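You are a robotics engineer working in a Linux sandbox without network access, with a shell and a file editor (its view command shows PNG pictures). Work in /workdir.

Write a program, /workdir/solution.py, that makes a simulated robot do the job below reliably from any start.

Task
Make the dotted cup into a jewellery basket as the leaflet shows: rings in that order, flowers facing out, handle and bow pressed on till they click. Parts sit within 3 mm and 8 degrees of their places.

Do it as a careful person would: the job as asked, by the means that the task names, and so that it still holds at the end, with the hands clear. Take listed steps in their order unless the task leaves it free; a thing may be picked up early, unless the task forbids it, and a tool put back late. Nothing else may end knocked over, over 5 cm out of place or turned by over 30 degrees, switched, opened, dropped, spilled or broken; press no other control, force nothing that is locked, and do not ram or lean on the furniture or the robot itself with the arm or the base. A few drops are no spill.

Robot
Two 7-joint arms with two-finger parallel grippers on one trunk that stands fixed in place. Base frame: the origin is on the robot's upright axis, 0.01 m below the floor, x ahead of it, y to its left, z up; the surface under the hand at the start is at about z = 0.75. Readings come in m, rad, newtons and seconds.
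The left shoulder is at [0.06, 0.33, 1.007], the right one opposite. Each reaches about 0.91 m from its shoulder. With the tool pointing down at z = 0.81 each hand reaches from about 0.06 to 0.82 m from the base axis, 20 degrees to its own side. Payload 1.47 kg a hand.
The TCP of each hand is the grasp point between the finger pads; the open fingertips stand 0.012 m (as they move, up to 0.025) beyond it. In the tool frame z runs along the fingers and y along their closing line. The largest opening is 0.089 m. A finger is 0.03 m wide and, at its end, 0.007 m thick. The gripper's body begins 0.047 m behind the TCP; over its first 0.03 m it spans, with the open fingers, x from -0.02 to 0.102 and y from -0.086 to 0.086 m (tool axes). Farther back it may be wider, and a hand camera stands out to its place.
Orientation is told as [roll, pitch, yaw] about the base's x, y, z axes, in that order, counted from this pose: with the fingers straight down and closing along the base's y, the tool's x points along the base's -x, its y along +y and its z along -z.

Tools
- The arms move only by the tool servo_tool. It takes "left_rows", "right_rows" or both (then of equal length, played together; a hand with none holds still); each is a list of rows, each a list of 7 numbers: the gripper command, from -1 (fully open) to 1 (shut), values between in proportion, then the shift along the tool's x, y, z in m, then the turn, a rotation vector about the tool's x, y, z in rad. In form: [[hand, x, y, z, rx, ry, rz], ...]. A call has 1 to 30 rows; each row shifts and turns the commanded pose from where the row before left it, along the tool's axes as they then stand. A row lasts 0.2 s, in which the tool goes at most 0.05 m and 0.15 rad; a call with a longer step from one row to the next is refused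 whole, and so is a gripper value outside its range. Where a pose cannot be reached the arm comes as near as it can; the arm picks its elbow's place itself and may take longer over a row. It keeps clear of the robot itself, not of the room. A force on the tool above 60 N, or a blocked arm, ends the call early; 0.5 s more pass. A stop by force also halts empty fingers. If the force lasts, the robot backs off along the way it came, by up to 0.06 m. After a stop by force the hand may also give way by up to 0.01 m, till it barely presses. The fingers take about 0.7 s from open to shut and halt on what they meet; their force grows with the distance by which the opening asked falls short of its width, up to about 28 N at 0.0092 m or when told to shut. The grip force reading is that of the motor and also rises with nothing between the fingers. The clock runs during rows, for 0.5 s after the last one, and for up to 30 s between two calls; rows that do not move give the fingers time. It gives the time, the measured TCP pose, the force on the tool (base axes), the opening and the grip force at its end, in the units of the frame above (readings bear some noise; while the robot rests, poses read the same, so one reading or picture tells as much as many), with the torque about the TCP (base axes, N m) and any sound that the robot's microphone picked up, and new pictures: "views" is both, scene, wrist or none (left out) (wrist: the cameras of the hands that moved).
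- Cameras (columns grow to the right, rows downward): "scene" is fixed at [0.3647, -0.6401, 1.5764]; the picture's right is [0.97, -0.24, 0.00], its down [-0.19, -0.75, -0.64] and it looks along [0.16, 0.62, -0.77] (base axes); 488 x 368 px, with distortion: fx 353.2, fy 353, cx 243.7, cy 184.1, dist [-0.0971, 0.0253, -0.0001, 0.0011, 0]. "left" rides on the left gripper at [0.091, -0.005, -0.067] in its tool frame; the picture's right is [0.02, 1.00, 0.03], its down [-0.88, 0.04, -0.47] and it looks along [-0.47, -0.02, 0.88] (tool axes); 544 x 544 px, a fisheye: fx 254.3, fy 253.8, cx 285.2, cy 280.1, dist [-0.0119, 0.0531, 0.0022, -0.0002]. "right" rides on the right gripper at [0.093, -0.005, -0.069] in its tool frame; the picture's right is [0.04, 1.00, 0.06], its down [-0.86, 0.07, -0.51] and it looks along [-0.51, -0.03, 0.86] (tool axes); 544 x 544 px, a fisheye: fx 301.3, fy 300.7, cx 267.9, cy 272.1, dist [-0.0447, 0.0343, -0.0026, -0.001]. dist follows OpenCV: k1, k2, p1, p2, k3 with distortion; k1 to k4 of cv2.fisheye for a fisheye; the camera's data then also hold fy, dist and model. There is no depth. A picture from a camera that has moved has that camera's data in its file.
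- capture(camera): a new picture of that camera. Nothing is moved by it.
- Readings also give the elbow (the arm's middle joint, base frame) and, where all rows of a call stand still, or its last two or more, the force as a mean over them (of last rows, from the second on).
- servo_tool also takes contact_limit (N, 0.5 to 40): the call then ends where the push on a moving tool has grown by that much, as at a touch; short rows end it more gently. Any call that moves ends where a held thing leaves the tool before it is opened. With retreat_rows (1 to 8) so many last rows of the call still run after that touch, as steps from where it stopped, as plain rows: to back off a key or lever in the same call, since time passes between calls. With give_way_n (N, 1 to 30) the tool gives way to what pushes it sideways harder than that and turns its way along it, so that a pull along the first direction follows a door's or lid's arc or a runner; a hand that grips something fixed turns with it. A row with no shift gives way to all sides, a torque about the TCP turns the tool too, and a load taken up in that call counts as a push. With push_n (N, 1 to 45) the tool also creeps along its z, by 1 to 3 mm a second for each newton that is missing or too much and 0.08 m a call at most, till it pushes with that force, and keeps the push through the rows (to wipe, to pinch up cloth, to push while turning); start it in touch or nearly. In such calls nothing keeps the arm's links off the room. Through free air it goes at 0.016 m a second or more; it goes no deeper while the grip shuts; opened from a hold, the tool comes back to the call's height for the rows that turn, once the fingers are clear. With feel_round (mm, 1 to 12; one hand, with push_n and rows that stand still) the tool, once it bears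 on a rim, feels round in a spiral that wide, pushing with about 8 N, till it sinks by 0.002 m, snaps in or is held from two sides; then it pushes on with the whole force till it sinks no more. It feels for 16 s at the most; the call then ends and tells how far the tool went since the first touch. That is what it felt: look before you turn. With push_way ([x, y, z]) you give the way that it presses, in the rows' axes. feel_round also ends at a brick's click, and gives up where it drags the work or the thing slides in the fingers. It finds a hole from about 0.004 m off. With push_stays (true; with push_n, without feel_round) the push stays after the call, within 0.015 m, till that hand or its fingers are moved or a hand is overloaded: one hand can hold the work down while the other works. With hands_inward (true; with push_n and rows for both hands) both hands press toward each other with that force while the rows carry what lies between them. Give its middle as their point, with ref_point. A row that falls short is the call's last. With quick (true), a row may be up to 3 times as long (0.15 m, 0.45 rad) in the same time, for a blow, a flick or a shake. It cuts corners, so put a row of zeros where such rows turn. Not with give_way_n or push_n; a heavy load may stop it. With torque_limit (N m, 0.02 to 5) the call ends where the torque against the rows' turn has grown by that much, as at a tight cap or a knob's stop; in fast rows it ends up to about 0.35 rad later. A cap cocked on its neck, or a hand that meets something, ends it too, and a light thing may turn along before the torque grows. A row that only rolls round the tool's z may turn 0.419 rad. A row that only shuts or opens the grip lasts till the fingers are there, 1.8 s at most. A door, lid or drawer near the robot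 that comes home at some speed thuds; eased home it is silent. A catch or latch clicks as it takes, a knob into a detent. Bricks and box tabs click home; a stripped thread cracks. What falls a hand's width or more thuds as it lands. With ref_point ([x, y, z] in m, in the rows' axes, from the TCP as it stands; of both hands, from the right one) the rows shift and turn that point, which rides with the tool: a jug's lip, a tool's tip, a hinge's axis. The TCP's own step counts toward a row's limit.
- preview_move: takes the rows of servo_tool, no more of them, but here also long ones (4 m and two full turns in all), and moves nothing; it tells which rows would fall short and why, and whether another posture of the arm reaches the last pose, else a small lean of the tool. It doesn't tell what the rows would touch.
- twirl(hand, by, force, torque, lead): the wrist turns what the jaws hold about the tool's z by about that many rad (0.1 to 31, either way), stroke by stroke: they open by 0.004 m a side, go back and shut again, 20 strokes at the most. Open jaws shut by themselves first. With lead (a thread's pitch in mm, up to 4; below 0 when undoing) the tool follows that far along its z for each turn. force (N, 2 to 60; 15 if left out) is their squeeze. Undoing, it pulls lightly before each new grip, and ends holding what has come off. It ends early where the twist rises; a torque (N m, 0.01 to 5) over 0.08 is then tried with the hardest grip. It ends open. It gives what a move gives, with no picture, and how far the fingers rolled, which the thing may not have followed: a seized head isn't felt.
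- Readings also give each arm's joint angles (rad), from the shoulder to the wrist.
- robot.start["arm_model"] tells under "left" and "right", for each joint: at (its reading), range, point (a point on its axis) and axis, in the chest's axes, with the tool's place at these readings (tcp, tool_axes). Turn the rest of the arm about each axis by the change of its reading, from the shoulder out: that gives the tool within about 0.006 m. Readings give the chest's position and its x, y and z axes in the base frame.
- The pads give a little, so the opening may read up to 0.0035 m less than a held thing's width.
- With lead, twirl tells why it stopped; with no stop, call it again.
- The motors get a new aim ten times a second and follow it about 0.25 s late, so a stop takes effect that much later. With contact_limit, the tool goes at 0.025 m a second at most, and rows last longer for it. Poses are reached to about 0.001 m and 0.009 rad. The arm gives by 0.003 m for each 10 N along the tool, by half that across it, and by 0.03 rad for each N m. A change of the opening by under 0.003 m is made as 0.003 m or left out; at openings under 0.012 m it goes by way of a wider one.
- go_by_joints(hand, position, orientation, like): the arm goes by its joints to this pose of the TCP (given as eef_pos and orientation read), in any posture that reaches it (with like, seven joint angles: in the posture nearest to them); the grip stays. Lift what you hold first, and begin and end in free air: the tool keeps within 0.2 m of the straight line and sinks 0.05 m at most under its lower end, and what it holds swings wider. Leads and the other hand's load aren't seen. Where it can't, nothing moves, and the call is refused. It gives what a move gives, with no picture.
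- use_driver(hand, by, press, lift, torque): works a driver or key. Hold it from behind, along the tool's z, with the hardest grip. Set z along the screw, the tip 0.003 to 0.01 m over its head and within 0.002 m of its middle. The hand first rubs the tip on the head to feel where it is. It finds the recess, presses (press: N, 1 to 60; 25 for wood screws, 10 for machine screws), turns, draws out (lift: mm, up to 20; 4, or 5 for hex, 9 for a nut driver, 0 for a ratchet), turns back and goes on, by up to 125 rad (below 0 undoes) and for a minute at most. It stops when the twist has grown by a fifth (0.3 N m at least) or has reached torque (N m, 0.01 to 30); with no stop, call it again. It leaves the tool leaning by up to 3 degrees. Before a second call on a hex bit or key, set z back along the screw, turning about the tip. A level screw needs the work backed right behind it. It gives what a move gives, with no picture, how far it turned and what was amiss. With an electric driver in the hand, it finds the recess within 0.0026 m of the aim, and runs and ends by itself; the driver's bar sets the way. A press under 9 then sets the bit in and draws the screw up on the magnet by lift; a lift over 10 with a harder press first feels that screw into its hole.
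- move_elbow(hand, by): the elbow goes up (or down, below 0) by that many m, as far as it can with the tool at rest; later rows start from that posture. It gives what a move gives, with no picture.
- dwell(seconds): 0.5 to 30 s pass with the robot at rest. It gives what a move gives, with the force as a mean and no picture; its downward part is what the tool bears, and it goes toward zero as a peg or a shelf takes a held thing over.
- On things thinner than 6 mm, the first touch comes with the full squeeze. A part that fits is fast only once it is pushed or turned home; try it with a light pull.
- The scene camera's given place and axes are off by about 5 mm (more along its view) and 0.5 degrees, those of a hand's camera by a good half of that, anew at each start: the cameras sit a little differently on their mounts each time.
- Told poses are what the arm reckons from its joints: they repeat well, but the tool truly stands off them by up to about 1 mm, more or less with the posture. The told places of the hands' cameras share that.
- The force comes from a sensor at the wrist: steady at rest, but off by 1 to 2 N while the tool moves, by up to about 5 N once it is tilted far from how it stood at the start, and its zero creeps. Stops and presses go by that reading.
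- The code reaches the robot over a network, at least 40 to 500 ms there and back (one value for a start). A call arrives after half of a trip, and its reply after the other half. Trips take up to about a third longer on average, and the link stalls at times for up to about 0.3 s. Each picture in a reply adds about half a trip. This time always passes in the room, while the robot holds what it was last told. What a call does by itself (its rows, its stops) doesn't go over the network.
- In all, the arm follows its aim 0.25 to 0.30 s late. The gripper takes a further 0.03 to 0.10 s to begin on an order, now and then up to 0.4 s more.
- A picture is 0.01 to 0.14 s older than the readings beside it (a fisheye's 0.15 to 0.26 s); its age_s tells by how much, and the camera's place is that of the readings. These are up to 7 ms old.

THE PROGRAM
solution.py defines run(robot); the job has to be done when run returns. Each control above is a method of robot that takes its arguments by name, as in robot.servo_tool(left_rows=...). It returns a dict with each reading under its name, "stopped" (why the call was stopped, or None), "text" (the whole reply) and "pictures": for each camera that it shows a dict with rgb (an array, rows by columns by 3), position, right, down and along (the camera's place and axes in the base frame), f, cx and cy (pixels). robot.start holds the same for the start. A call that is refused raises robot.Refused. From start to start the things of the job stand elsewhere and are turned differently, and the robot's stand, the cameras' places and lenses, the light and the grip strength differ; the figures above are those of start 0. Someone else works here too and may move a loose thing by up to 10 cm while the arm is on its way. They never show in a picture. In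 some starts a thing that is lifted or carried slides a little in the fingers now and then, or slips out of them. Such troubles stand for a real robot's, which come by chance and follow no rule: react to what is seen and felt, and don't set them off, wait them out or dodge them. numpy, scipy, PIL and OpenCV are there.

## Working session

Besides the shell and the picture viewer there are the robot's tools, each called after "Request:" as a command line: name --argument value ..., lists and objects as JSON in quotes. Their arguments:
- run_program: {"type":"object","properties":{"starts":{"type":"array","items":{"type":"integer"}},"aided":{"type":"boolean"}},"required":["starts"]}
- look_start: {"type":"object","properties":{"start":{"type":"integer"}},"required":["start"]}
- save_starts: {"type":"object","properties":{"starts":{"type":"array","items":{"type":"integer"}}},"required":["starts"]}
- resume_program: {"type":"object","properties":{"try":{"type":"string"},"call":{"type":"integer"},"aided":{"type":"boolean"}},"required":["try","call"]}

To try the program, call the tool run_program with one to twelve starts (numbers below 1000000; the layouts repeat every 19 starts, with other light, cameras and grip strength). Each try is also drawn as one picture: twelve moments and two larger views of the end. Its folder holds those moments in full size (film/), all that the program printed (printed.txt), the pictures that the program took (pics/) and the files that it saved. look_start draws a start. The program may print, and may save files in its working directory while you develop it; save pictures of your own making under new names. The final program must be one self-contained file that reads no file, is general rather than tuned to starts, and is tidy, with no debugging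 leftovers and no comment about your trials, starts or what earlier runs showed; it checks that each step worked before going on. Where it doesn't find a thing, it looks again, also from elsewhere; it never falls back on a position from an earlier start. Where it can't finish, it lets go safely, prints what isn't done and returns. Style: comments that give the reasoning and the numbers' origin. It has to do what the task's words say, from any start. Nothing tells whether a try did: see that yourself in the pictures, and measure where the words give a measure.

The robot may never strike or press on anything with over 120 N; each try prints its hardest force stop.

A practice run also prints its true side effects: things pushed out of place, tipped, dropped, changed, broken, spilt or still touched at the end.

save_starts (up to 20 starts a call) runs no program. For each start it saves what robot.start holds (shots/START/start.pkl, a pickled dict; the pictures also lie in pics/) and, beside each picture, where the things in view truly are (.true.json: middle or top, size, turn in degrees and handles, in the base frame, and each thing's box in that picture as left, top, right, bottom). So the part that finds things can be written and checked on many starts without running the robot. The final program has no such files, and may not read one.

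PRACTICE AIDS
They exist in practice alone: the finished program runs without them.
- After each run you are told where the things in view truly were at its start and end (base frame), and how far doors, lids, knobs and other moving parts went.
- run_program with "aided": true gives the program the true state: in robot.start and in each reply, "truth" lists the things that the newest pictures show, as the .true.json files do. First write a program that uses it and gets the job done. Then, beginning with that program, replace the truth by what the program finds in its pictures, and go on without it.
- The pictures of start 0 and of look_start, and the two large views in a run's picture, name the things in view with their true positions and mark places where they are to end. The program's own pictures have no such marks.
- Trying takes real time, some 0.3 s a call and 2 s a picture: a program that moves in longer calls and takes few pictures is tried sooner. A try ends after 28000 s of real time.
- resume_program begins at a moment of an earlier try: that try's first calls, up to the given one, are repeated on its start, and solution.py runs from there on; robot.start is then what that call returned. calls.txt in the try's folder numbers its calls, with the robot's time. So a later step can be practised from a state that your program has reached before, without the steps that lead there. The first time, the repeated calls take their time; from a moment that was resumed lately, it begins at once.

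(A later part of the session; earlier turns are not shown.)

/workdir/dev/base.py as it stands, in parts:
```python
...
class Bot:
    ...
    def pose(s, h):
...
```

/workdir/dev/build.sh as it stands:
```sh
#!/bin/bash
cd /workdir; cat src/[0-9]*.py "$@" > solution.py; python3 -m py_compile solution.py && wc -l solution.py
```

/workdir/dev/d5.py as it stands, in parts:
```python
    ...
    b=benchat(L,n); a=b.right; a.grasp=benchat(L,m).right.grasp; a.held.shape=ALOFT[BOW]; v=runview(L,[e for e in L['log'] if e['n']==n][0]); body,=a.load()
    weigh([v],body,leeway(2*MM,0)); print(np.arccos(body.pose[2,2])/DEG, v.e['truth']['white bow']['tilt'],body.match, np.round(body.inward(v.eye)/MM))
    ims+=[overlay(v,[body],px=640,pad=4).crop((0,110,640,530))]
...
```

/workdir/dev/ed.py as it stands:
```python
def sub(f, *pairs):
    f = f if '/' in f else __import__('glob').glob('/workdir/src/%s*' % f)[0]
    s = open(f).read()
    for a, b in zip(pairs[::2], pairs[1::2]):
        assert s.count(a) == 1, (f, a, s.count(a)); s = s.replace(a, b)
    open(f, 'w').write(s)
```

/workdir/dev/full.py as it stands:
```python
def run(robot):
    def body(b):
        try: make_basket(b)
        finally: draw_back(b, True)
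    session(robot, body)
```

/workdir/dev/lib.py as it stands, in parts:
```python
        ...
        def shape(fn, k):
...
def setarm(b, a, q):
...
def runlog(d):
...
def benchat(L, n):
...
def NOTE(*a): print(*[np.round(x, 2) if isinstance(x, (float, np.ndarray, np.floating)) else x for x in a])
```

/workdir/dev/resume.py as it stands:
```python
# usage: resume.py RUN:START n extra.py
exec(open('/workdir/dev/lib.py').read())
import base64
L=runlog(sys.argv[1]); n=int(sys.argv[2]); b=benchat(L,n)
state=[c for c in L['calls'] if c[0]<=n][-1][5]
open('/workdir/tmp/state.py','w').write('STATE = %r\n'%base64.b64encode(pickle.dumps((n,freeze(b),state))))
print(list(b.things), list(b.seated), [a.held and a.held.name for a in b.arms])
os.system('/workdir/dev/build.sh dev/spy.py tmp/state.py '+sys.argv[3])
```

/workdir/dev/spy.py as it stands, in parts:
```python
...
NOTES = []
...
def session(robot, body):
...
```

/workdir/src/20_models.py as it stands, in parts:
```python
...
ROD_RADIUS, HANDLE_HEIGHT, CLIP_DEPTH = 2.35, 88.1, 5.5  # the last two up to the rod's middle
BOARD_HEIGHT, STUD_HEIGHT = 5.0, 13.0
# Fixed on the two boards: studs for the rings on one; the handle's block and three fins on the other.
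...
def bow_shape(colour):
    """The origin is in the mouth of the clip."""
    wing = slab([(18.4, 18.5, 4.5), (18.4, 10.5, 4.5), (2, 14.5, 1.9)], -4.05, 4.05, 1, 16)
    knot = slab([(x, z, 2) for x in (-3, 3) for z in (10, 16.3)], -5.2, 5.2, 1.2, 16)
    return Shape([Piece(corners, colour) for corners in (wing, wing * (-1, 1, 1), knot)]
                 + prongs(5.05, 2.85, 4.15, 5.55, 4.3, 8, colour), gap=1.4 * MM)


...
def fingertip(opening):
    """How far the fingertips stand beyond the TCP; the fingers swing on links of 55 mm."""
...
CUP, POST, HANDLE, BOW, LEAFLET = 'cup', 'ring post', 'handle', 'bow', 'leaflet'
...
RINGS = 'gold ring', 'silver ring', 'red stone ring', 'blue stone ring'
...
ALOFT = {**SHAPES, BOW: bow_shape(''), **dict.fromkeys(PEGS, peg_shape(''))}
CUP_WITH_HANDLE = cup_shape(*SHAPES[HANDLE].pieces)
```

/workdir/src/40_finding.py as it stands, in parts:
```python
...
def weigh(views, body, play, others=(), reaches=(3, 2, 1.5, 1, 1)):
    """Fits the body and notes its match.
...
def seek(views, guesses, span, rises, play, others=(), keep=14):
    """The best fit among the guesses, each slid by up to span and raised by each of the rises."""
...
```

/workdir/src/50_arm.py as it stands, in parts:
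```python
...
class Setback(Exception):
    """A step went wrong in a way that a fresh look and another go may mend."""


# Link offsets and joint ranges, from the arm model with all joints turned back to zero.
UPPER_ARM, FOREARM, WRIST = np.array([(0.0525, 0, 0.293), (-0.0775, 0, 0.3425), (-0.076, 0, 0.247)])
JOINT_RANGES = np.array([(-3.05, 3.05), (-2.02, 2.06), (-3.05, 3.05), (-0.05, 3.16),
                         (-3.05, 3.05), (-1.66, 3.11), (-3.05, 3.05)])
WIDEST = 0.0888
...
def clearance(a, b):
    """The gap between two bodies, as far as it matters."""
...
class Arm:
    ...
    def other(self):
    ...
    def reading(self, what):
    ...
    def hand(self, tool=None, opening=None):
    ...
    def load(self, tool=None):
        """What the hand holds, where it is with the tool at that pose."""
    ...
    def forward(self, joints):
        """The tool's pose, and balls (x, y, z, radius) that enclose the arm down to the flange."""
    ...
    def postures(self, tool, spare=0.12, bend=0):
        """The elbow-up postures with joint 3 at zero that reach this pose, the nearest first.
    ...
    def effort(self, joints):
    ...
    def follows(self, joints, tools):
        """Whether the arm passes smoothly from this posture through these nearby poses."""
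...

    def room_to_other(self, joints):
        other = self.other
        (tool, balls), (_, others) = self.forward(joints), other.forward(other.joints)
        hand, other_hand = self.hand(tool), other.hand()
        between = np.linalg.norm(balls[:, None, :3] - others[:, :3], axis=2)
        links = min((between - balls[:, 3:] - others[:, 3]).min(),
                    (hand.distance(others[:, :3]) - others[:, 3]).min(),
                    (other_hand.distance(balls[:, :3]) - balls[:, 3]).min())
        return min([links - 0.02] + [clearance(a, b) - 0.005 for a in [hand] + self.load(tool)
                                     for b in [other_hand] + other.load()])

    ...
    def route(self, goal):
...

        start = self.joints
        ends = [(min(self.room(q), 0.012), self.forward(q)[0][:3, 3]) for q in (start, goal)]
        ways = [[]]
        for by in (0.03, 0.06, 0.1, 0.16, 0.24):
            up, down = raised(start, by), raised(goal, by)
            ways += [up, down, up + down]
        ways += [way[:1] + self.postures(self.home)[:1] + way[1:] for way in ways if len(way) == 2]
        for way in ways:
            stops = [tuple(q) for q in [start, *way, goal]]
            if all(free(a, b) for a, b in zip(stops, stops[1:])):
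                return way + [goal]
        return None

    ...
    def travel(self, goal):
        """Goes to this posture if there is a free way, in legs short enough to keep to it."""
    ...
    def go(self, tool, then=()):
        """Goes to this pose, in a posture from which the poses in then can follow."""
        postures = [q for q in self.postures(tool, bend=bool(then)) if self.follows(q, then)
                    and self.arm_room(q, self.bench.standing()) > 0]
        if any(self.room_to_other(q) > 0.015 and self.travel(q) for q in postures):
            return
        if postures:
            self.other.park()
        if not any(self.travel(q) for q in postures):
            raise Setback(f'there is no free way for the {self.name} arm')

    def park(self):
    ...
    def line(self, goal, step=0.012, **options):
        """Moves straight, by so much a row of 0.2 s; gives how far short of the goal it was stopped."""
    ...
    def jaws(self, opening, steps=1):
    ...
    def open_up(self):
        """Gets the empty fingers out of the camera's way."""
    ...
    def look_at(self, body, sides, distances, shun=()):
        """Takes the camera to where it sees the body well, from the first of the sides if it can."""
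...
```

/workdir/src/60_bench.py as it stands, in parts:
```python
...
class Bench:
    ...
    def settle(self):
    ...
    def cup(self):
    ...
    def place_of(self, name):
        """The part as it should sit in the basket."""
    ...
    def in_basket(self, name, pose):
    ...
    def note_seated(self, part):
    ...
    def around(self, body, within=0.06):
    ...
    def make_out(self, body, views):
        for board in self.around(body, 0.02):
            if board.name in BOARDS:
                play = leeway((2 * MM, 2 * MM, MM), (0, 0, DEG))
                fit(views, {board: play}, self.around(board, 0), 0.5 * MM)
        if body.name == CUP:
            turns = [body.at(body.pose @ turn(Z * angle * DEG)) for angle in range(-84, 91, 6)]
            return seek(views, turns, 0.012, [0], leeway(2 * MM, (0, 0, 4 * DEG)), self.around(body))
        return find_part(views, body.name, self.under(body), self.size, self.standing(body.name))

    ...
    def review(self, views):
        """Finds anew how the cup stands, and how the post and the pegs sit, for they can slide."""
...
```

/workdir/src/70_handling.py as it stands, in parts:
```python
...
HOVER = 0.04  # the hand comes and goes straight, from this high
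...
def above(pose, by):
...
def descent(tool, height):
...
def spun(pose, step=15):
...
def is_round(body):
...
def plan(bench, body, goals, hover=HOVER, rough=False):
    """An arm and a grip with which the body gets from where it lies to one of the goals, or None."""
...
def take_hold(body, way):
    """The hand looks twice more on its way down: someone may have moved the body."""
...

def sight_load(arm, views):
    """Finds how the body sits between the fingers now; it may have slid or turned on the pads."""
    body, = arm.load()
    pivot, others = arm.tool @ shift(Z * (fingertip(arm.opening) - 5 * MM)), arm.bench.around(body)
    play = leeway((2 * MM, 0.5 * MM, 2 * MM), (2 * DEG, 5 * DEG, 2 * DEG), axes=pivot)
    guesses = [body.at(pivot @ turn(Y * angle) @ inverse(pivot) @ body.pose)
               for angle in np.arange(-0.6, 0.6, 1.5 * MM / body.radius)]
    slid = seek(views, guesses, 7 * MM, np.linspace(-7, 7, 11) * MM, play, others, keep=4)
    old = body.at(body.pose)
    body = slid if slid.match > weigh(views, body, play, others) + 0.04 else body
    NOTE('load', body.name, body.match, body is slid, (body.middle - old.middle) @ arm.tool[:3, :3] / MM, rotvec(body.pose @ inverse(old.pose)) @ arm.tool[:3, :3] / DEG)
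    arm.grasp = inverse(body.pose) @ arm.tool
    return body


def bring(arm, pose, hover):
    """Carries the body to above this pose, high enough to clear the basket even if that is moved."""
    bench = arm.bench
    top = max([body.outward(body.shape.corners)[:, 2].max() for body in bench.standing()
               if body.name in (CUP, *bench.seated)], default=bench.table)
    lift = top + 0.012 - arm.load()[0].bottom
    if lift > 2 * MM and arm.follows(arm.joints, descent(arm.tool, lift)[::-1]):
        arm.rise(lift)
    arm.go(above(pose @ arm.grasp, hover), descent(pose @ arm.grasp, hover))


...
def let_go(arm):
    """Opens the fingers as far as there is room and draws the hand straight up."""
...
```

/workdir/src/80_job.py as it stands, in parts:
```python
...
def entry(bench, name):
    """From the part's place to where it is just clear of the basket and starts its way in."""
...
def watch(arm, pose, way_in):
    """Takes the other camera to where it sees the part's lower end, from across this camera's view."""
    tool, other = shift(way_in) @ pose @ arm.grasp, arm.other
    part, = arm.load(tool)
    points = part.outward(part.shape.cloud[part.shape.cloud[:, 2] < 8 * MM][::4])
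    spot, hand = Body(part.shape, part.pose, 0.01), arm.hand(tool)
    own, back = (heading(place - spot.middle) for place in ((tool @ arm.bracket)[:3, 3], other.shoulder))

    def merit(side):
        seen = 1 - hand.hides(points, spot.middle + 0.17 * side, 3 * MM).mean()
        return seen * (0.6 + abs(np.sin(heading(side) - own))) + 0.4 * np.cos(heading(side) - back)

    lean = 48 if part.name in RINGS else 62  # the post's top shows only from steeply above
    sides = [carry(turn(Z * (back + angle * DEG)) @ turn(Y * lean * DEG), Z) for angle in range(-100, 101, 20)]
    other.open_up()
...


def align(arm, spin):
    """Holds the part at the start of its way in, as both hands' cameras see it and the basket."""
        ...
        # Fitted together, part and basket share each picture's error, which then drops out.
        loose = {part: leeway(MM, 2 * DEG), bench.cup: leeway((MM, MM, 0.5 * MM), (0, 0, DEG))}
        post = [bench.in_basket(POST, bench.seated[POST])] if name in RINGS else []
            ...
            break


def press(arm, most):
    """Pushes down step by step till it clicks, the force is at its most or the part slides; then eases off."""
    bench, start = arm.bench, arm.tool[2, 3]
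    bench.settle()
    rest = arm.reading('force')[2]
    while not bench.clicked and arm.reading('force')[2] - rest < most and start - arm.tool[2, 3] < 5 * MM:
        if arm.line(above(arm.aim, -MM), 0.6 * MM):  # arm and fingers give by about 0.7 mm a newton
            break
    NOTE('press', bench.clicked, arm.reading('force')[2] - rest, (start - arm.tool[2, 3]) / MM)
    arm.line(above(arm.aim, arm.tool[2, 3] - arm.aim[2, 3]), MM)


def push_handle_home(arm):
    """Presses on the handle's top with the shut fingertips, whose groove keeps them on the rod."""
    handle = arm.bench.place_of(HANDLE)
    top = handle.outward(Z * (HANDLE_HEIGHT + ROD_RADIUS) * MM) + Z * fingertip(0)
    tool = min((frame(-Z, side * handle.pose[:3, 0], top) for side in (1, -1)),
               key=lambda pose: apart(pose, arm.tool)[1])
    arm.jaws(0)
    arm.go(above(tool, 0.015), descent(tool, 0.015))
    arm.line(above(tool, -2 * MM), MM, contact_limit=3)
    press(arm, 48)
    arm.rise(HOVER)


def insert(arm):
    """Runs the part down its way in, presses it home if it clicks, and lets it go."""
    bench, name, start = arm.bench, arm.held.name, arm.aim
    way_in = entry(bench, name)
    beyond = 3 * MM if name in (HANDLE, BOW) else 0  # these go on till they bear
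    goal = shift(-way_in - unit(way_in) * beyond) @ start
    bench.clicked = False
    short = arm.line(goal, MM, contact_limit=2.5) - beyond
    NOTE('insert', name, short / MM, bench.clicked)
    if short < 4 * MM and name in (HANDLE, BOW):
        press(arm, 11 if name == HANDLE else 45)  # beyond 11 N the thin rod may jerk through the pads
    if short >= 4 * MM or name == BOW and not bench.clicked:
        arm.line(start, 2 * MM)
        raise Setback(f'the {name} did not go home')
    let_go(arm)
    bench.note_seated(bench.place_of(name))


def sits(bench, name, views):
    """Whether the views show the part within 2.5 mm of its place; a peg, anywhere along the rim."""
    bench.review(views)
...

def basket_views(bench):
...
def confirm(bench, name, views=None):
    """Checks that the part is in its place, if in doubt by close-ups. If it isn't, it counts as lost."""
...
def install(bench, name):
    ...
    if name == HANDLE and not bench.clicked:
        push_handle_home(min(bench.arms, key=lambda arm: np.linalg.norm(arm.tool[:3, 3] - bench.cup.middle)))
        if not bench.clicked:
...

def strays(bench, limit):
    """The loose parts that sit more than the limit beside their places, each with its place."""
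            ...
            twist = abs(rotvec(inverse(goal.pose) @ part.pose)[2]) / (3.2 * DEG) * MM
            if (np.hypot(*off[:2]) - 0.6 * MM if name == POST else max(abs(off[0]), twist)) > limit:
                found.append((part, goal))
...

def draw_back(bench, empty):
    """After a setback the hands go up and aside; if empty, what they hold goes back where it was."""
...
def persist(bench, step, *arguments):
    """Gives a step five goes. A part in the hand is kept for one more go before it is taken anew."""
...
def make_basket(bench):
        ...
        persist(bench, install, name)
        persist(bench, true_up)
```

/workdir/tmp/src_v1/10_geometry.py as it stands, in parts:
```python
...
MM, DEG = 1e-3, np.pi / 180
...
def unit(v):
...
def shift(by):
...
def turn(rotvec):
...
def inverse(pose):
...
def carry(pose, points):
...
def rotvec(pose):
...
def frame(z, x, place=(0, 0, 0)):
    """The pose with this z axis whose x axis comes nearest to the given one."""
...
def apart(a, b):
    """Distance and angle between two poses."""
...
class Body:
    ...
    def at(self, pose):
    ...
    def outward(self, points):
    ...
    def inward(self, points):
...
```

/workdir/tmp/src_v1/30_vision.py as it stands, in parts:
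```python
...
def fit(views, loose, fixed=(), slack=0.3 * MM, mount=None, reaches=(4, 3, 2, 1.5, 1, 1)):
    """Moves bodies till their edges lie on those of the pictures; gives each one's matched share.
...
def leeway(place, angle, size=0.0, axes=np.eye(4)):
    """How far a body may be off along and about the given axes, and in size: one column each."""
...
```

```bash
cd /workdir && python3 - <<'E'
exec(open('dev/ed.py').read())
import re
def between(f,a,b,new):
    import glob
    p=glob.glob('/workdir/src/%s*'%f)[0]; s=open(p).read(); i=s.index(a); j=s.index(b,i) if b else len(s)
    open(p,'w').write(s[:i]+new+s[j:])
open('dev/ed.py','a').write('''
def between(f,a,b,new):
    import glob
    p=glob.glob('/workdir/src/%s*'%f)[0]; s=open(p).read(); i=s.index(a); j=s.index(b,i) if b else len(s)
    open(p,'w').write(s[:i]+new+s[j:])
''')
sub('60', """                play = leeway((2 * MM, 2 * MM, MM), (0, 0, DEG))
                fit(views, {board""", """                play, board.pose[2, 3] = leeway((2 * MM, 2 * MM, 0), (0, 0, DEG)), self.table
                fit(views, {board""")
between('70','def sight_load','def bring','''def sight_load(arm, views):
    """Finds how the body sits between the fingers now; it may have slid or turned on the pads.

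    Shading alone can feign a turn of some degrees, above all in a single picture. So a turn is
    believed only if it matches clearly better.
    """
    body, = arm.load()
    pivot, others = arm.tool @ shift(Z * (fingertip(arm.opening) - 5 * MM)), arm.bench.around(body)
    turns = [body.at(pivot @ turn(Y * angle) @ inverse(pivot) @ body.pose)
             for angle in np.arange(-0.6, 0.6, 1.5 * MM / body.radius)]
    slid, turned = (seek(views, guesses, 7 * MM, np.linspace(-7, 7, 15) * MM,
                         leeway((2 * MM, 0.5 * MM, 2 * MM), play, axes=pivot), others, keep=4)
                    for guesses, play in (([body], 0), (turns, (2 * DEG, 5 * DEG, 2 * DEG))))
    old = body.at(body.pose)
    weigh(views, body, leeway((2 * MM, 0.5 * MM, 2 * MM), 0, axes=pivot), others)
    doubts = {body: 0, slid: 0.04, turned: 0.08 if len(views) > 1 else 0.2}
    doubts[turned] += max(slid.match - body.match, 0) * 0 + 0.04 * (slid.match > body.match + 0.04)
    body = max(doubts, key=lambda guess: guess.match - doubts[guess])
    NOTE('load', body.name, [round(float(x.match), 2) for x in doubts], (body.middle - old.middle) @ arm.tool[:3, :3] / MM, rotvec(body.pose @ inverse(old.pose)) @ arm.tool[:3, :3] / DEG if body is turned else '')
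    arm.grasp = inverse(body.pose) @ arm.tool
    return body


''')
sub('70', """    doubts = {body: 0, slid: 0.04, turned: 0.08 if len(views) > 1 else 0.2}
    doubts[turned] += max(slid.match - body.match, 0) * 0 + 0.04 * (slid.match > body.match + 0.04)
    body = max(doubts, key=lambda guess: guess.match - doubts[guess])
""", """    NOTE('matches', body.match, slid.match, turned.match)
    for guess, doubt in ((slid, 0.04), (turned, 0.07 if len(views) > 1 else 0.2)):
        body = guess if guess.match > body.match + doubt else body
""", "[round(float(x.match), 2) for x in doubts]", "body.match")
between('80','    lean = 48 if part.name','def align','''    # The post's top shows only from steeply above, the slot of the bow's clip only from the side.
    lean = 48 if part.name in RINGS else 84 if part.name == BOW else 62
    sides = [carry(turn(Z * (back + angle * DEG)) @ turn(Y * lean * DEG), Z) for angle in range(-120, 121, 20)]
    sides.sort(key=merit, reverse=True)
    way = [arm.hand(stop) for stop in descent(pose @ arm.grasp, way_in[2] + HOVER)[::2]]
    other.open_up()
    if not any(other.look_at(spot, sides + Z * higher, distances, way) for higher, distances in
               ((0, (0.15, 0.18, 0.22)), (-0.3, (0.17, 0.22, 0.28)), (0.4, (0.2, 0.26, 0.33)))):
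        raise Setback(f'the {other.name} hand gets no view of the {part.name}')


''')
sub('80', "loose = {part: leeway(MM, 2 * DEG), bench.cup", "loose = {part: leeway(MM, 0), bench.cup")
between('80','def press','def sits','''def press(arm, most):
    """Pushes down step by step till it clicks, the force is at its most or the part slides; then eases off."""
    bench, start = arm.bench, arm.aim
    bench.settle()
    rest = arm.reading('force')[2]
    while not bench.clicked and arm.reading('force')[2] - rest < most and apart(start, arm.tool)[0] < 5 * MM:
        # A millimetre adds about 2 N. The loaded arm also bends aside, which would drag the cup.
        aside = (arm.tool - start)[:3, 3] * (1, 1, 0)
        if arm.line(shift(-Z * MM - 0.6 * aside) @ arm.aim, 0.7 * MM):
            break
    NOTE('press', bench.clicked, arm.reading('force')[2] - rest, (arm.tool - start)[:3, 3] / MM)
    arm.line(above(start, arm.tool[2, 3] - start[2, 3]), MM)


def push_home(arm, name):
    """Presses on the part's top with the shut fingertips, which lie across the handle.

    To make room for a hand that holds the part, this one leans and presses with its tips' corner.
    """
    bench, part = arm.bench, arm.bench.place_of(name)
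    top = part.outward(Z * (KNOT_HEIGHT if name == BOW else HANDLE_HEIGHT + ROD_RADIUS) * MM)
    arm.jaws(0)
    for lean in (0, 16, -16, 26, -26, 36, -36):
        corner = np.array([12.2 * MM * np.sign(lean), 0, fingertip(0) - 4.5 * MM])  # its radius is 4.5 mm
        tools = [frame(-Z, side * part.pose[:3, 1], top + Z * 4.5 * MM) @ turn(-Y * lean * DEG) @ shift(-corner)
                 for side in (1, -1)]
        offers = [(arm.effort(joints), tool) for tool in tools for joints in arm.postures(tool, 0.18, 1)
                  if arm.room_to_other(joints, False) > 4 * MM]
        for _, tool in sorted(offers, key=lambda offer: offer[0]):
            with contextlib.suppress(NoWay):
                arm.go(above(tool, 0.015), descent(tool, 0.015))
                arm.line(above(tool, -2 * MM), MM, contact_limit=3)
                press(arm, 50)
                arm.line(above(tool, 0.015), 3 * MM)
                return


def insert(arm):
    """Runs the part down its way in, presses it home if it clicks, and lets it go."""
    bench, name, start = arm.bench, arm.held.name, arm.aim
    way_in = entry(bench, name)
    beyond = 3 * MM if name in (HANDLE, BOW) else 0  # these go on till they bear
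    goal = shift(-way_in - unit(way_in) * beyond) @ start
    bench.clicked = False
    short = arm.line(goal, MM, contact_limit=2.5) - beyond
    NOTE('insert', name, short / MM, bench.clicked)
    if short < 4 * MM and name in (HANDLE, BOW):
        press(arm, 10)  # beyond that, a weak grip lets them slide
        if name == BOW and not bench.clicked:  # let go now, it would topple off the rod
            push_home(arm.other, BOW)
    if short >= 4 * MM or name == BOW and not bench.clicked:
        if arm.other.command == 1:
            arm.other.park()
        arm.line(start, 2 * MM)
        raise Setback(f'the {name} did not go home')
    bench.note_seated(bench.place_of(name))
    if arm.other.command == 1:
        arm.other.park()
    let_go(arm)


''')
sub('80', "push_handle_home(min(bench.arms, key=lambda arm: np.linalg.norm(arm.tool[:3, 3] - bench.cup.middle)))", "push_home(min(bench.arms, key=lambda arm: np.linalg.norm(arm.tool[:3, 3] - bench.cup.middle)), HANDLE)",
"""            push_home(arm.other, BOW)
    if short >= 4 * MM or name == BOW and not bench.clicked:
        if arm.other.command == 1:
            arm.other.park()
""", """            push_home(arm.other, BOW)
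            arm.other.park()
    if short >= 4 * MM or name == BOW and not bench.clicked:
""", """    bench.note_seated(bench.place_of(name))
    if arm.other.command == 1:
        arm.other.park()
    let_go(arm)
""", """    let_go(arm)
    bench.note_seated(bench.place_of(name))
""")
sub('20', "BOARD_HEIGHT, STUD_HEIGHT = 5.0, 13.0", "KNOT_HEIGHT, BOARD_HEIGHT, STUD_HEIGHT = 18.3, 5.0, 13.0", "for z in (10, 16.3)]", "for z in (10, KNOT_HEIGHT - 2)]")
sub('50', '''and another go may mend."""
''', '''and another go may mend."""


class NoWay(Setback):
    """An arm can't get to a pose; nothing has moved."""
''', "raise Setback(f'there is no free way", "raise NoWay(f'there is no free way",
"def room_to_other(self, joints):", "def room_to_other(self, joints, loaded=True):", "for b in [other_hand] + other.load()])", "for b in [other_hand] + other.load() * loaded])")
E
cat > dev/r1.py <<'E'
def run(robot):
    def body(b):
        b.cup.shape = CUP_WITH_HANDLE; b.right.held.shape = ALOFT[BOW]
        try: insert(b.right); confirm(b, BOW)
        finally: print('\n'.join(n for n in NOTES if 'review' not in n))
    session(robot, body)
E
cat >> dev/lib.py <<'E'
def dry(b):
    """Lets the bench run moves without a robot."""
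    def call(control, **kw):
        if control == 'go_by_joints':
            a = getattr(b, kw['hand']); setarm(b, a, np.array(kw['like'])); print('J', a.name, np.round(kw['position'], 3), np.round(a.tool[:3, 2], 2))
        if control == 'servo_tool':
            a = b.left if 'left_rows' in kw else b.right; T = a.aim
            for r in kw[a.name + '_rows']: T = T @ shift(r[1:4]) @ turn(r[4:])
            if not a.held: b.readings[a.name + '_gripper_width'] = (1 - r[0]) / 2 * WIDEST
            setarm(b, a, a.postures(T, 0.0)[0])
        return dict(stopped=None, text='')
    b.call = call; return b
E
python3 - <<'E'
exec(open('/workdir/dev/lib.py').read())
press=lambda *a:print('press')
for r,n in (('20:191',716),('20:190',739),('20:194',705)):
    b=dry(benchat(runlog(r),n)); b.cup.shape=CUP_WITH_HANDLE; t=time.time(); push_home(b.left,BOW); b.left.park(); print(time.time()-t)
E
```

```text
J left [0.364 0.157 0.961] [ 0.02 -0.64 -0.77]
J left [0.33 0.36 1.  ] [ 0. -0. -1.]
0.09774589538574219
J left [0.376 0.158 0.981] [ 0.13 -0.58 -0.81]
J left [0.33 0.36 1.  ] [ 0. -0. -1.]
0.08569741249084473
J right [0.401 0.002 0.927] [-0.72  0.01 -0.69]
J right [ 0.414 -0.199  1.007] [-0.37  0.12 -0.92]
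J right [ 0.33 -0.36  1.  ] [ 0.  0. -1.]
J left [0.341 0.04  0.921] [-0.07 -0.41 -0.91]
J left [0.386 0.001 0.933] [ 0.28  0.   -0.96]
press
J left [0.413 0.219 0.978] [ 0.13  0.09 -0.99]
J left [0.33 0.36 1.  ] [ 0. -0. -1.]
0.39594364166259766
```

```bash
cd /workdir && python3 - <<'E'
exec(open('/workdir/dev/lib.py').read())
for r,n in (('20:191',716),('20:190',739),('20:194',705)):
    b=dry(benchat(runlog(r),n)); arm=b.left; arm.jaws(0); part=b.place_of(BOW); top=part.outward(Z*KNOT_HEIGHT*MM); print(r,np.round(b.right.joints,1),np.round(b.right.tool[:3,0],1),np.round(b.right.forward(b.right.joints)[1][5],2))
    for lean in (0,16,-16,26,-26,36,-36):
        corner = np.array([12.2 * MM * np.sign(lean), 0, fingertip(0) - 4.5 * MM])
        out=[]
        for side in (1,-1):
            tool=frame(-Z, side * part.pose[:3, 1], top + Z * 4.5 * MM) @ turn(-Y * lean * DEG) @ shift(-corner)
            h=arm.hand(tool); out.append('zx%.1f low%.1f hand %.0f %s'%(tool[0,2],(h.bottom-top[2])/MM,clearance(h,b.right.hand())/MM,[round(arm.room_to_other(q,False)/MM) for q in arm.postures(tool,0.18,1)]))
        print(lean,out)
E
```

```text
20:191 [0.5 1.  0.  1.1 0.5 2.1 0.5] [ 0.4  0.  -0.9] [ 0.6  -0.04  1.02  0.08]
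0 ['zx0.0 low0.0 hand 1 [-5]', 'zx0.0 low0.0 hand 9 [-5]']
16 ['zx-0.3 low0.1 hand -11 [-21]', 'zx0.3 low0.1 hand 9 [4]']
-16 ['zx0.3 low0.1 hand 9 [-4]', 'zx-0.3 low0.1 hand 9 [-21]']
26 ['zx-0.4 low0.0 hand -6 [-41]', 'zx0.4 low0.0 hand 9 [4]']
-26 ['zx0.4 low0.0 hand 9 [4]', 'zx-0.4 low0.0 hand -3 [-41]']
36 ['zx-0.6 low0.0 hand -12 [-59]', 'zx0.6 low0.0 hand 9 [4]']
-36 ['zx0.6 low0.0 hand 9 [4]', 'zx-0.6 low0.0 hand -18 [-59]']
20:190 [0.5 0.7 0.  1.4 0.4 1.8 0.5] [ 0.7  0.  -0.7] [ 0.54 -0.03  1.1   0.08]
0 ['zx0.0 low0.0 hand -13 [-25]', 'zx0.0 low0.0 hand 3 [-21]']
16 ['zx-0.3 low0.1 hand -10 [-52]', 'zx0.3 low0.1 hand 9 [4]']
-16 ['zx0.3 low0.1 hand 1 [-10]', 'zx-0.3 low0.1 hand -12 [-52]']
26 ['zx-0.4 low0.0 hand -19 [-77]', 'zx0.4 low0.0 hand 9 [4]']
-26 ['zx0.4 low0.0 hand 9 [-5]', 'zx-0.4 low0.0 hand -19 [-77]']
36 ['zx-0.6 low0.0 hand -36 [-109]', 'zx0.6 low0.0 hand 9 [4]']
-36 ['zx0.6 low0.0 hand 9 [4]', 'zx-0.6 low0.0 hand -36 [-109]']
20:194 [0.5 0.6 0.  1.4 0.4 1.8 0.5] [ 0.7 -0.  -0.7] [ 0.53 -0.04  1.12  0.08]
0 ['zx0.0 low0.0 hand -12 [-31]', 'zx0.0 low0.0 hand -1 [-18]']
16 ['zx-0.3 low0.1 hand -8 [-49]', 'zx0.3 low0.1 hand 10 [5]']
-16 ['zx0.3 low0.1 hand -4 [-14]', 'zx-0.3 low0.1 hand -17 [-49]']
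26 ['zx-0.4 low0.0 hand -25 [-83]', 'zx0.4 low0.0 hand 10 [5]']
-26 ['zx0.4 low0.0 hand 10 [-6]', 'zx-0.4 low0.0 hand -25 [-83]']
36 ['zx-0.6 low0.0 hand -35 [-107]', 'zx0.6 low0.0 hand 10 [5]']
-36 ['zx0.6 low0.0 hand 10 [5]', 'zx-0.6 low0.0 hand -35 [-107]']
```

```bash
cd /workdir && python3 - <<'E'
exec(open('dev/ed.py').read())
between('80','    for lean in (0, 16, -16','def insert','''    for lean, side in itertools.product((0, 18, -18, 28, -28, 38, -38), (1, -1)):
        corner = np.array([12.2 * MM * np.sign(lean), 0, fingertip(0) - 4.5 * MM])  # its radius is 4.5 mm
        tool = frame(-Z, side * part.pose[:3, 1], top + Z * 4.5 * MM) @ turn(-Y * lean * DEG) @ shift(-corner)
        way = [above(tool, 3 * MM) @ shift(-Z * back) for back in np.linspace(HOVER, 0, 5)]
        if any(arm.room_to_other(joints, False) > 0 for joints in arm.postures(tool, 0.18, 1)) and any(
                arm.follows(joints, way) and arm.travel(joints) for joints in arm.postures(way[0], bend=1)):
            if not arm.line(way[-1], 3 * MM, contact_limit=3):
                arm.line(above(tool, -2 * MM), MM, contact_limit=3)
                press(arm, 50)
            arm.line(way[0], 4 * MM)
            arm.park()
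            return


''')
sub('80',"""            push_home(arm.other, BOW)
            arm.other.park()
""","""            push_home(arm.other, BOW)
""", "above(tool, 3 * MM) @ shift(-Z * back)", "above(tool, 6 * MM) @ shift(-Z * back)")
sub('50', '''

class NoWay(Setback):
    """An arm can't get to a pose; nothing has moved."""
''', '', "raise NoWay(f'there is no free way", "raise Setback(f'there is no free way")
sub('80', "(np.hypot(*off[:2]) - 0.6 * MM if name == POST", "(np.hypot(*off[:2]) if name == POST")
E
python3 - <<'E'
exec(open('/workdir/dev/lib.py').read())
press=lambda *a:print('press')
for r,n in (('20:191',716),('20:190',739),('20:194',705)):
    b=dry(benchat(runlog(r),n)); b.cup.shape=CUP_WITH_HANDLE; t=time.time(); push_home(b.left,BOW); print(time.time()-t)
E
python3 dev/resume.py 20:191 715 dev/r1.py
```

```text
J left [0.371 0.075 0.937] [ 0.19 -0.82 -0.53]
J left [0.326 0.059 0.902] [-0.09 -0.52 -0.85]
J left [0.333 0.052 0.894] [ 0.06 -0.12 -0.99]
J left [ 0.361 -0.001  0.925] [ 0.47  0.   -0.88]
press
1.8351523876190186
J left [0.321 0.042 0.915] [ 0.01 -0.48 -0.88]
J left [0.316 0.036 0.905] [ 0.17 -0.09 -0.98]
J left [ 0.352 -0.001  0.94 ] [ 0.62  0.02 -0.79]
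press
J left [0.408 0.238 0.976] [ 0.26  0.29 -0.92]
J left [0.33 0.36 1.  ] [ 0. -0. -1.]
1.2208120822906494
J left [0.329 0.035 0.933] [-0.08 -0.42 -0.91]
J left [0.373 0.    0.962] [ 0.31  0.   -0.95]
press
0.32805728912353516
2000 solution.py
['leaflet', 'ring board', 'trim board', 'cup'] ['ring post', 'gold ring', 'blue stone ring', 'red stone ring', 'silver ring', 'white flower peg', 'yellow flower peg', 'handle'] [None, 'bow']
```

Request:
resume_program --try "020_start191" --call 715 --aided true

```text
start 191: the program ran to its end; ended at 1242 s after 52 calls; force stops 0; side effects: none; picture: runs/021_start191/film.png
truly, at the start (base frame, m): basket body middle [0.668, 0.041, 0.756], turned -78.0 degrees; ring post middle [0.757, 0.155, 0.759], turned -100.0 degrees; wide gold ring middle [0.624, 0.274, 0.747], turned -115.0 degrees; blue stone ring middle [0.686, 0.252, 0.747], turned -91.0 degrees; red stone ring middle [0.602, 0.211, 0.747], turned -42.0 degrees; wide silver ring middle [0.664, 0.189, 0.747], turned 151.0 degrees; white flower peg middle [0.519, -0.257, 0.747], turned 39.0 degrees; yellow flower peg middle [0.586, -0.236, 0.742], turned -117.0 degrees; arched handle middle [0.693, -0.249, 0.782], turned -96.0 degrees; white bow middle [0.734, -0.153, 0.737], turned 147.0 degrees; trim board middle [0.664, -0.284, 0.745], turned -96.0 degrees; ring board middle [0.695, 0.249, 0.74], turned -109.0 degrees
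truly, at the end (base frame, m): basket body middle [0.38, -0.002, 0.756], turned -90.0 degrees; ring post middle [0.38, -0.002, 0.759], turned -56.0 degrees; wide gold ring middle [0.379, -0.001, 0.743], turned -164.0 degrees; blue stone ring middle [0.379, -0.001, 0.749], turned -148.0 degrees; red stone ring middle [0.379, -0.001, 0.755], turned -119.0 degrees; wide silver ring middle [0.379, -0.001, 0.76], turned 95.0 degrees; white flower peg middle [0.341, 0.0, 0.78], turned -93.0 degrees; yellow flower peg middle [0.418, -0.001, 0.78], turned 91.0 degrees; arched handle middle [0.38, -0.002, 0.803], turned 90.0 degrees; white bow middle [0.38, -0.002, 0.85], turned -89.0 degrees; trim board middle [0.664, -0.284, 0.745], turned -96.0 degrees; ring board middle [0.695, 0.249, 0.74], turned -109.0 degrees
718: insert bow 1.65 False
725: press False 10.8 [ 0.18  0.14 -0.9 ]
752: press True 26.4 [-0.02 -0.57 -1.9 ]
767: sits bow 0.75 [0.29 0.16 0.08]
1241.2 767 10
```

```bash
cd /workdir && python3 dev/calls.py 21:191 726 762 | cut -c1-120 | sed 's/session.body.//' | awk '!/press/ || NR%4==0'; sed -n '/^def push_home/,/^def sits/p' src/80_job.py
```

```text
727 body/insert/push_home/jaws l p[371.8 74.9 907.1] z[0.2 -0.8 -0.5] F[0.7 -0.1 0.9] w0.0 
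728 insert/push_home/travel/J l p[371.4 75.0 936.8] z[0.2 -0.8 -0.5] F[0.3 -0.2 0.1] w0.0 
729 insert/push_home/travel/J l p[325.1 58.7 900.9] z[-0.1 -0.5 -0.8] F[-0.1 0.2 0.4] w0.0 
730 insert/push_home/travel/J l p[332.7 51.9 894.2] z[0.1 -0.1 -1.0] F[0.1 0.1 0.4] w0.0 
731 insert/push_home/travel/J l p[361.7 -1.5 925.2] z[0.5 -0.0 -0.9] F[0.1 0.4 -0.2] w0.0 
732 body/insert/push_home/line l p[380.5 -0.3 888.7] z[0.5 -0.0 -0.9] F[0.1 0.1 0.4] w0.0 
733 body/insert/push_home/line l p[380.7 -1.1 885.1] z[0.5 -0.0 -0.9] F[0.1 0.4 1.5] w0.0 stopped in row 8 (left hand): 
738 insert/push_home/press/line l p[380.2 -1.0 884.7] z[0.5 -0.0 -0.9] F[1.3 0.4 7.5] w0.0 
742 insert/push_home/press/line l p[379.8 -0.9 884.6] z[0.5 -0.0 -0.9] F[1.1 1.1 12.2] w0.0 
746 insert/push_home/press/line l p[380.0 -1.2 884.2] z[0.5 -0.0 -0.9] F[0.0 2.9 18.9] w0.0 
750 insert/push_home/press/line l p[380.4 -1.5 883.9] z[0.5 -0.0 -0.9] F[-0.5 4.5 25.4] w0.0 
754 body/insert/push_home/line l p[362.2 -0.0 925.5] z[0.5 -0.0 -0.9] F[0.2 0.3 0.4] w0.0 
755 push_home/park/open_up/jaws l p[362.1 -0.2 925.7] z[0.5 -0.0 -0.9] F[0.3 0.5 0.4] w88.8 
756 body/insert/let_go/jaws r p[401.9 -1.1 855.6] z[-0.9 -0.0 -0.4] F[-0.6 -1.8 -0.4] w53.6 
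757 body/insert/let_go/line r p[401.8 -1.3 871.5] z[-0.9 -0.0 -0.4] F[-0.6 -1.9 -0.4] w53.6 
758 insert/let_go/rise/line r p[401.9 -1.4 911.9] z[-0.9 -0.0 -0.4] F[-0.6 -1.7 -0.2] w53.6 
759 basket_views/close_ups/open_up/jaws r p[401.6 -1.0 911.5] z[-0.9 -0.0 -0.4] F[-0.6 -1.8 -0.4] w88.3 
760 close_ups/look_at/travel/J r p[401.1 -1.5 971.9] z[-0.9 -0.0 -0.4] F[-0.3 -1.4 -0.4] w88.3 
761 close_ups/look_at/travel/J r p[420.9 5.9 899.7] z[-0.8 0.4 -0.5] F[-1.2 -1.8 0.5] w88.3 
762 close_ups/look_at/travel/J r p[416.8 -56.2 813.3] z[-0.5 0.6 -0.6] F[-1.3 -1.2 1.1] w88.3 
def push_home(arm, name):
    """Presses on the part's top with the shut fingertips, which lie across the handle.

    To make room for a hand that holds the part, this one leans and presses with its tips' corner.
    """
    bench, part = arm.bench, arm.bench.place_of(name)
    top = part.outward(Z * (KNOT_HEIGHT if name == BOW else HANDLE_HEIGHT + ROD_RADIUS) * MM)
    arm.jaws(0)
    for lean, side in itertools.product((0, 18, -18, 28, -28, 38, -38), (1, -1)):
        corner = np.array([12.2 * MM * np.sign(lean), 0, fingertip(0) - 4.5 * MM])  # its radius is 4.5 mm
        tool = frame(-Z, side * part.pose[:3, 1], top + Z * 4.5 * MM) @ turn(-Y * lean * DEG) @ shift(-corner)
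        way = [above(tool, 6 * MM) @ shift(-Z * back) for back in np.linspace(HOVER, 0, 5)]
        if any(arm.room_to_other(joints, False) > 0 for joints in arm.postures(tool, 0.18, 1)) and any(
                arm.follows(joints, way) and arm.travel(joints) for joints in arm.postures(way[0], bend=1)):
            if not arm.line(way[-1], 3 * MM, contact_limit=3):
                arm.line(above(tool, -2 * MM), MM, contact_limit=3)
                press(arm, 50)
            arm.line(way[0], 4 * MM)
            arm.park()
            return


def insert(arm):
    """Runs the part down its way in, presses it home if it clicks, and lets it go."""
    bench, name, start = arm.bench, arm.held.name, arm.aim
    way_in = entry(bench, name)
    beyond = 3 * MM if name in (HANDLE, BOW) else 0  # these go on till they bear
    goal = shift(-way_in - unit(way_in) * beyond) @ start
    bench.clicked = False
    short = arm.line(goal, MM, contact_limit=2.5) - beyond
    NOTE('insert', name, short / MM, bench.clicked)
    if short < 4 * MM and name in (HANDLE, BOW):
        press(arm, 10)  # beyond that, a weak grip lets them slide
        if name == BOW and not bench.clicked:  # let go now, it would topple off the rod
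            push_home(arm.other, BOW)
    if short >= 4 * MM or name == BOW and not bench.clicked:
        arm.line(start, 2 * MM)
        raise Setback(f'the {name} did not go home')
    let_go(arm)
    bench.note_seated(bench.place_of(name))


def sits(bench, name, views):
```

```bash
cd /workdir && python3 - <<'E'
exec(open('dev/ed.py').read())
sub('80', """    bench, part = arm.bench, arm.bench.place_of(name)
    top =""", """    part, before = arm.bench.place_of(name), arm.joints
    top =""", """            arm.line(way[0], 4 * MM)
            arm.park()
            return
""", """            arm.line(way[0], 4 * MM)
            arm.travel(before)
            break
""")
sub('50', """        for way in ways:
            stops = [tuple(q)""", """        for k, swerve in enumerate(np.random.default_rng(0).normal(size=(40, 7)) * (1, 1, 0, 1, 1, 0, 1)):
            aside = start + (goal - start) * (k * 0.618 % 1) + swerve * (0.1 + 0.01 * k)  # as a last resort
            ways.append([np.clip(aside, *(JOINT_RANGES + (0.15, -0.15)).T)])
        for way in ways:
            stops = [tuple(q)""")
between('80','def strays','def draw_back','''def offset(bench, name):
    """How far the post or a peg sits beside its place. A peg's twist counts too: 8 degrees as 2.5 mm."""
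    part, goal = bench.in_basket(name, bench.seated[name]), bench.place_of(name)
    off = goal.inward(part.middle) - goal.shape.middle
    twist = abs(rotvec(inverse(goal.pose) @ part.pose)[2]) / (8 * DEG) * 2.5 * MM
    return np.hypot(*off[:2]) if name == POST else max(abs(off[0]), twist)


def true_up(bench, name):
    """Sets the post or a peg right again if it has slid: lifts it a little and moves it."""
    # The rings have 2 mm of play on the post, which leaves it 1 mm. Each touch may jolt the
    # other parts, so at the end less is asked.
    limit = (2 if HANDLE in bench.seated else 1 if name == POST else 1.4) * MM
    for _ in range(2):
        if offset(bench, name) > limit:
            bench.review(basket_views(bench))
        part, goal = bench.in_basket(name, bench.seated[name]), bench.place_of(name)
        way = offset(bench, name) > limit and plan(bench, part, spun(part.pose, 15 if is_round(part) else 360))
        if not way:
            return
        move = shift(goal.middle - part.middle) if is_round(part) else goal.pose @ inverse(part.pose)
        take_hold(part, way)
        tool = move @ way.arm.aim
        way.arm.line(above(tool, way.arm.aim[2, 3] - tool[2, 3] + 0.7 * MM), 0.7 * MM)
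        let_go(way.arm)
    bench.review(basket_views(bench))


''')
sub('80', """        persist(bench, true_up)""", """        for loose in (POST, *PEGS):
            if loose in bench.seated and name not in order[:-1]:
                with contextlib.suppress(Setback):
                    persist(bench, true_up, loose)""")
E
dev/build.sh dev/spy.py dev/full.py; tail -32 src/80_job.py
```

```text
1999 solution.py
        if arm.held and (empty or arm.held.name == CUP):
            set_down(arm, arm.held.pose)
        if not arm.held or not bench.cup.match:
            arm.park()


def persist(bench, step, *arguments):
    """Gives a step five goes. A part in the hand is kept for one more go before it is taken anew."""
    for go in range(5):
        try:
            if go:
                draw_back(bench, empty=go % 2 == 0)
            return step(bench, *arguments)
        except Setback as setback:
            print(f'Setback: {setback}.')
            NOTE('SETBACK', setback)
            last = setback
    raise last


def make_basket(bench):
    persist(bench, Bench.survey)
    order = persist(bench, Bench.read_leaflet)
    persist(bench, fetch_cup)
    persist(bench, Bench.tell_rings_apart)
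    for name in (POST, *order, *PEGS, HANDLE, BOW):
        TAG(name)
        persist(bench, install, name)
        for loose in (POST, *PEGS):
            if loose in bench.seated and name not in order[:-1]:
                with contextlib.suppress(Setback):
                    persist(bench, true_up, loose)
```

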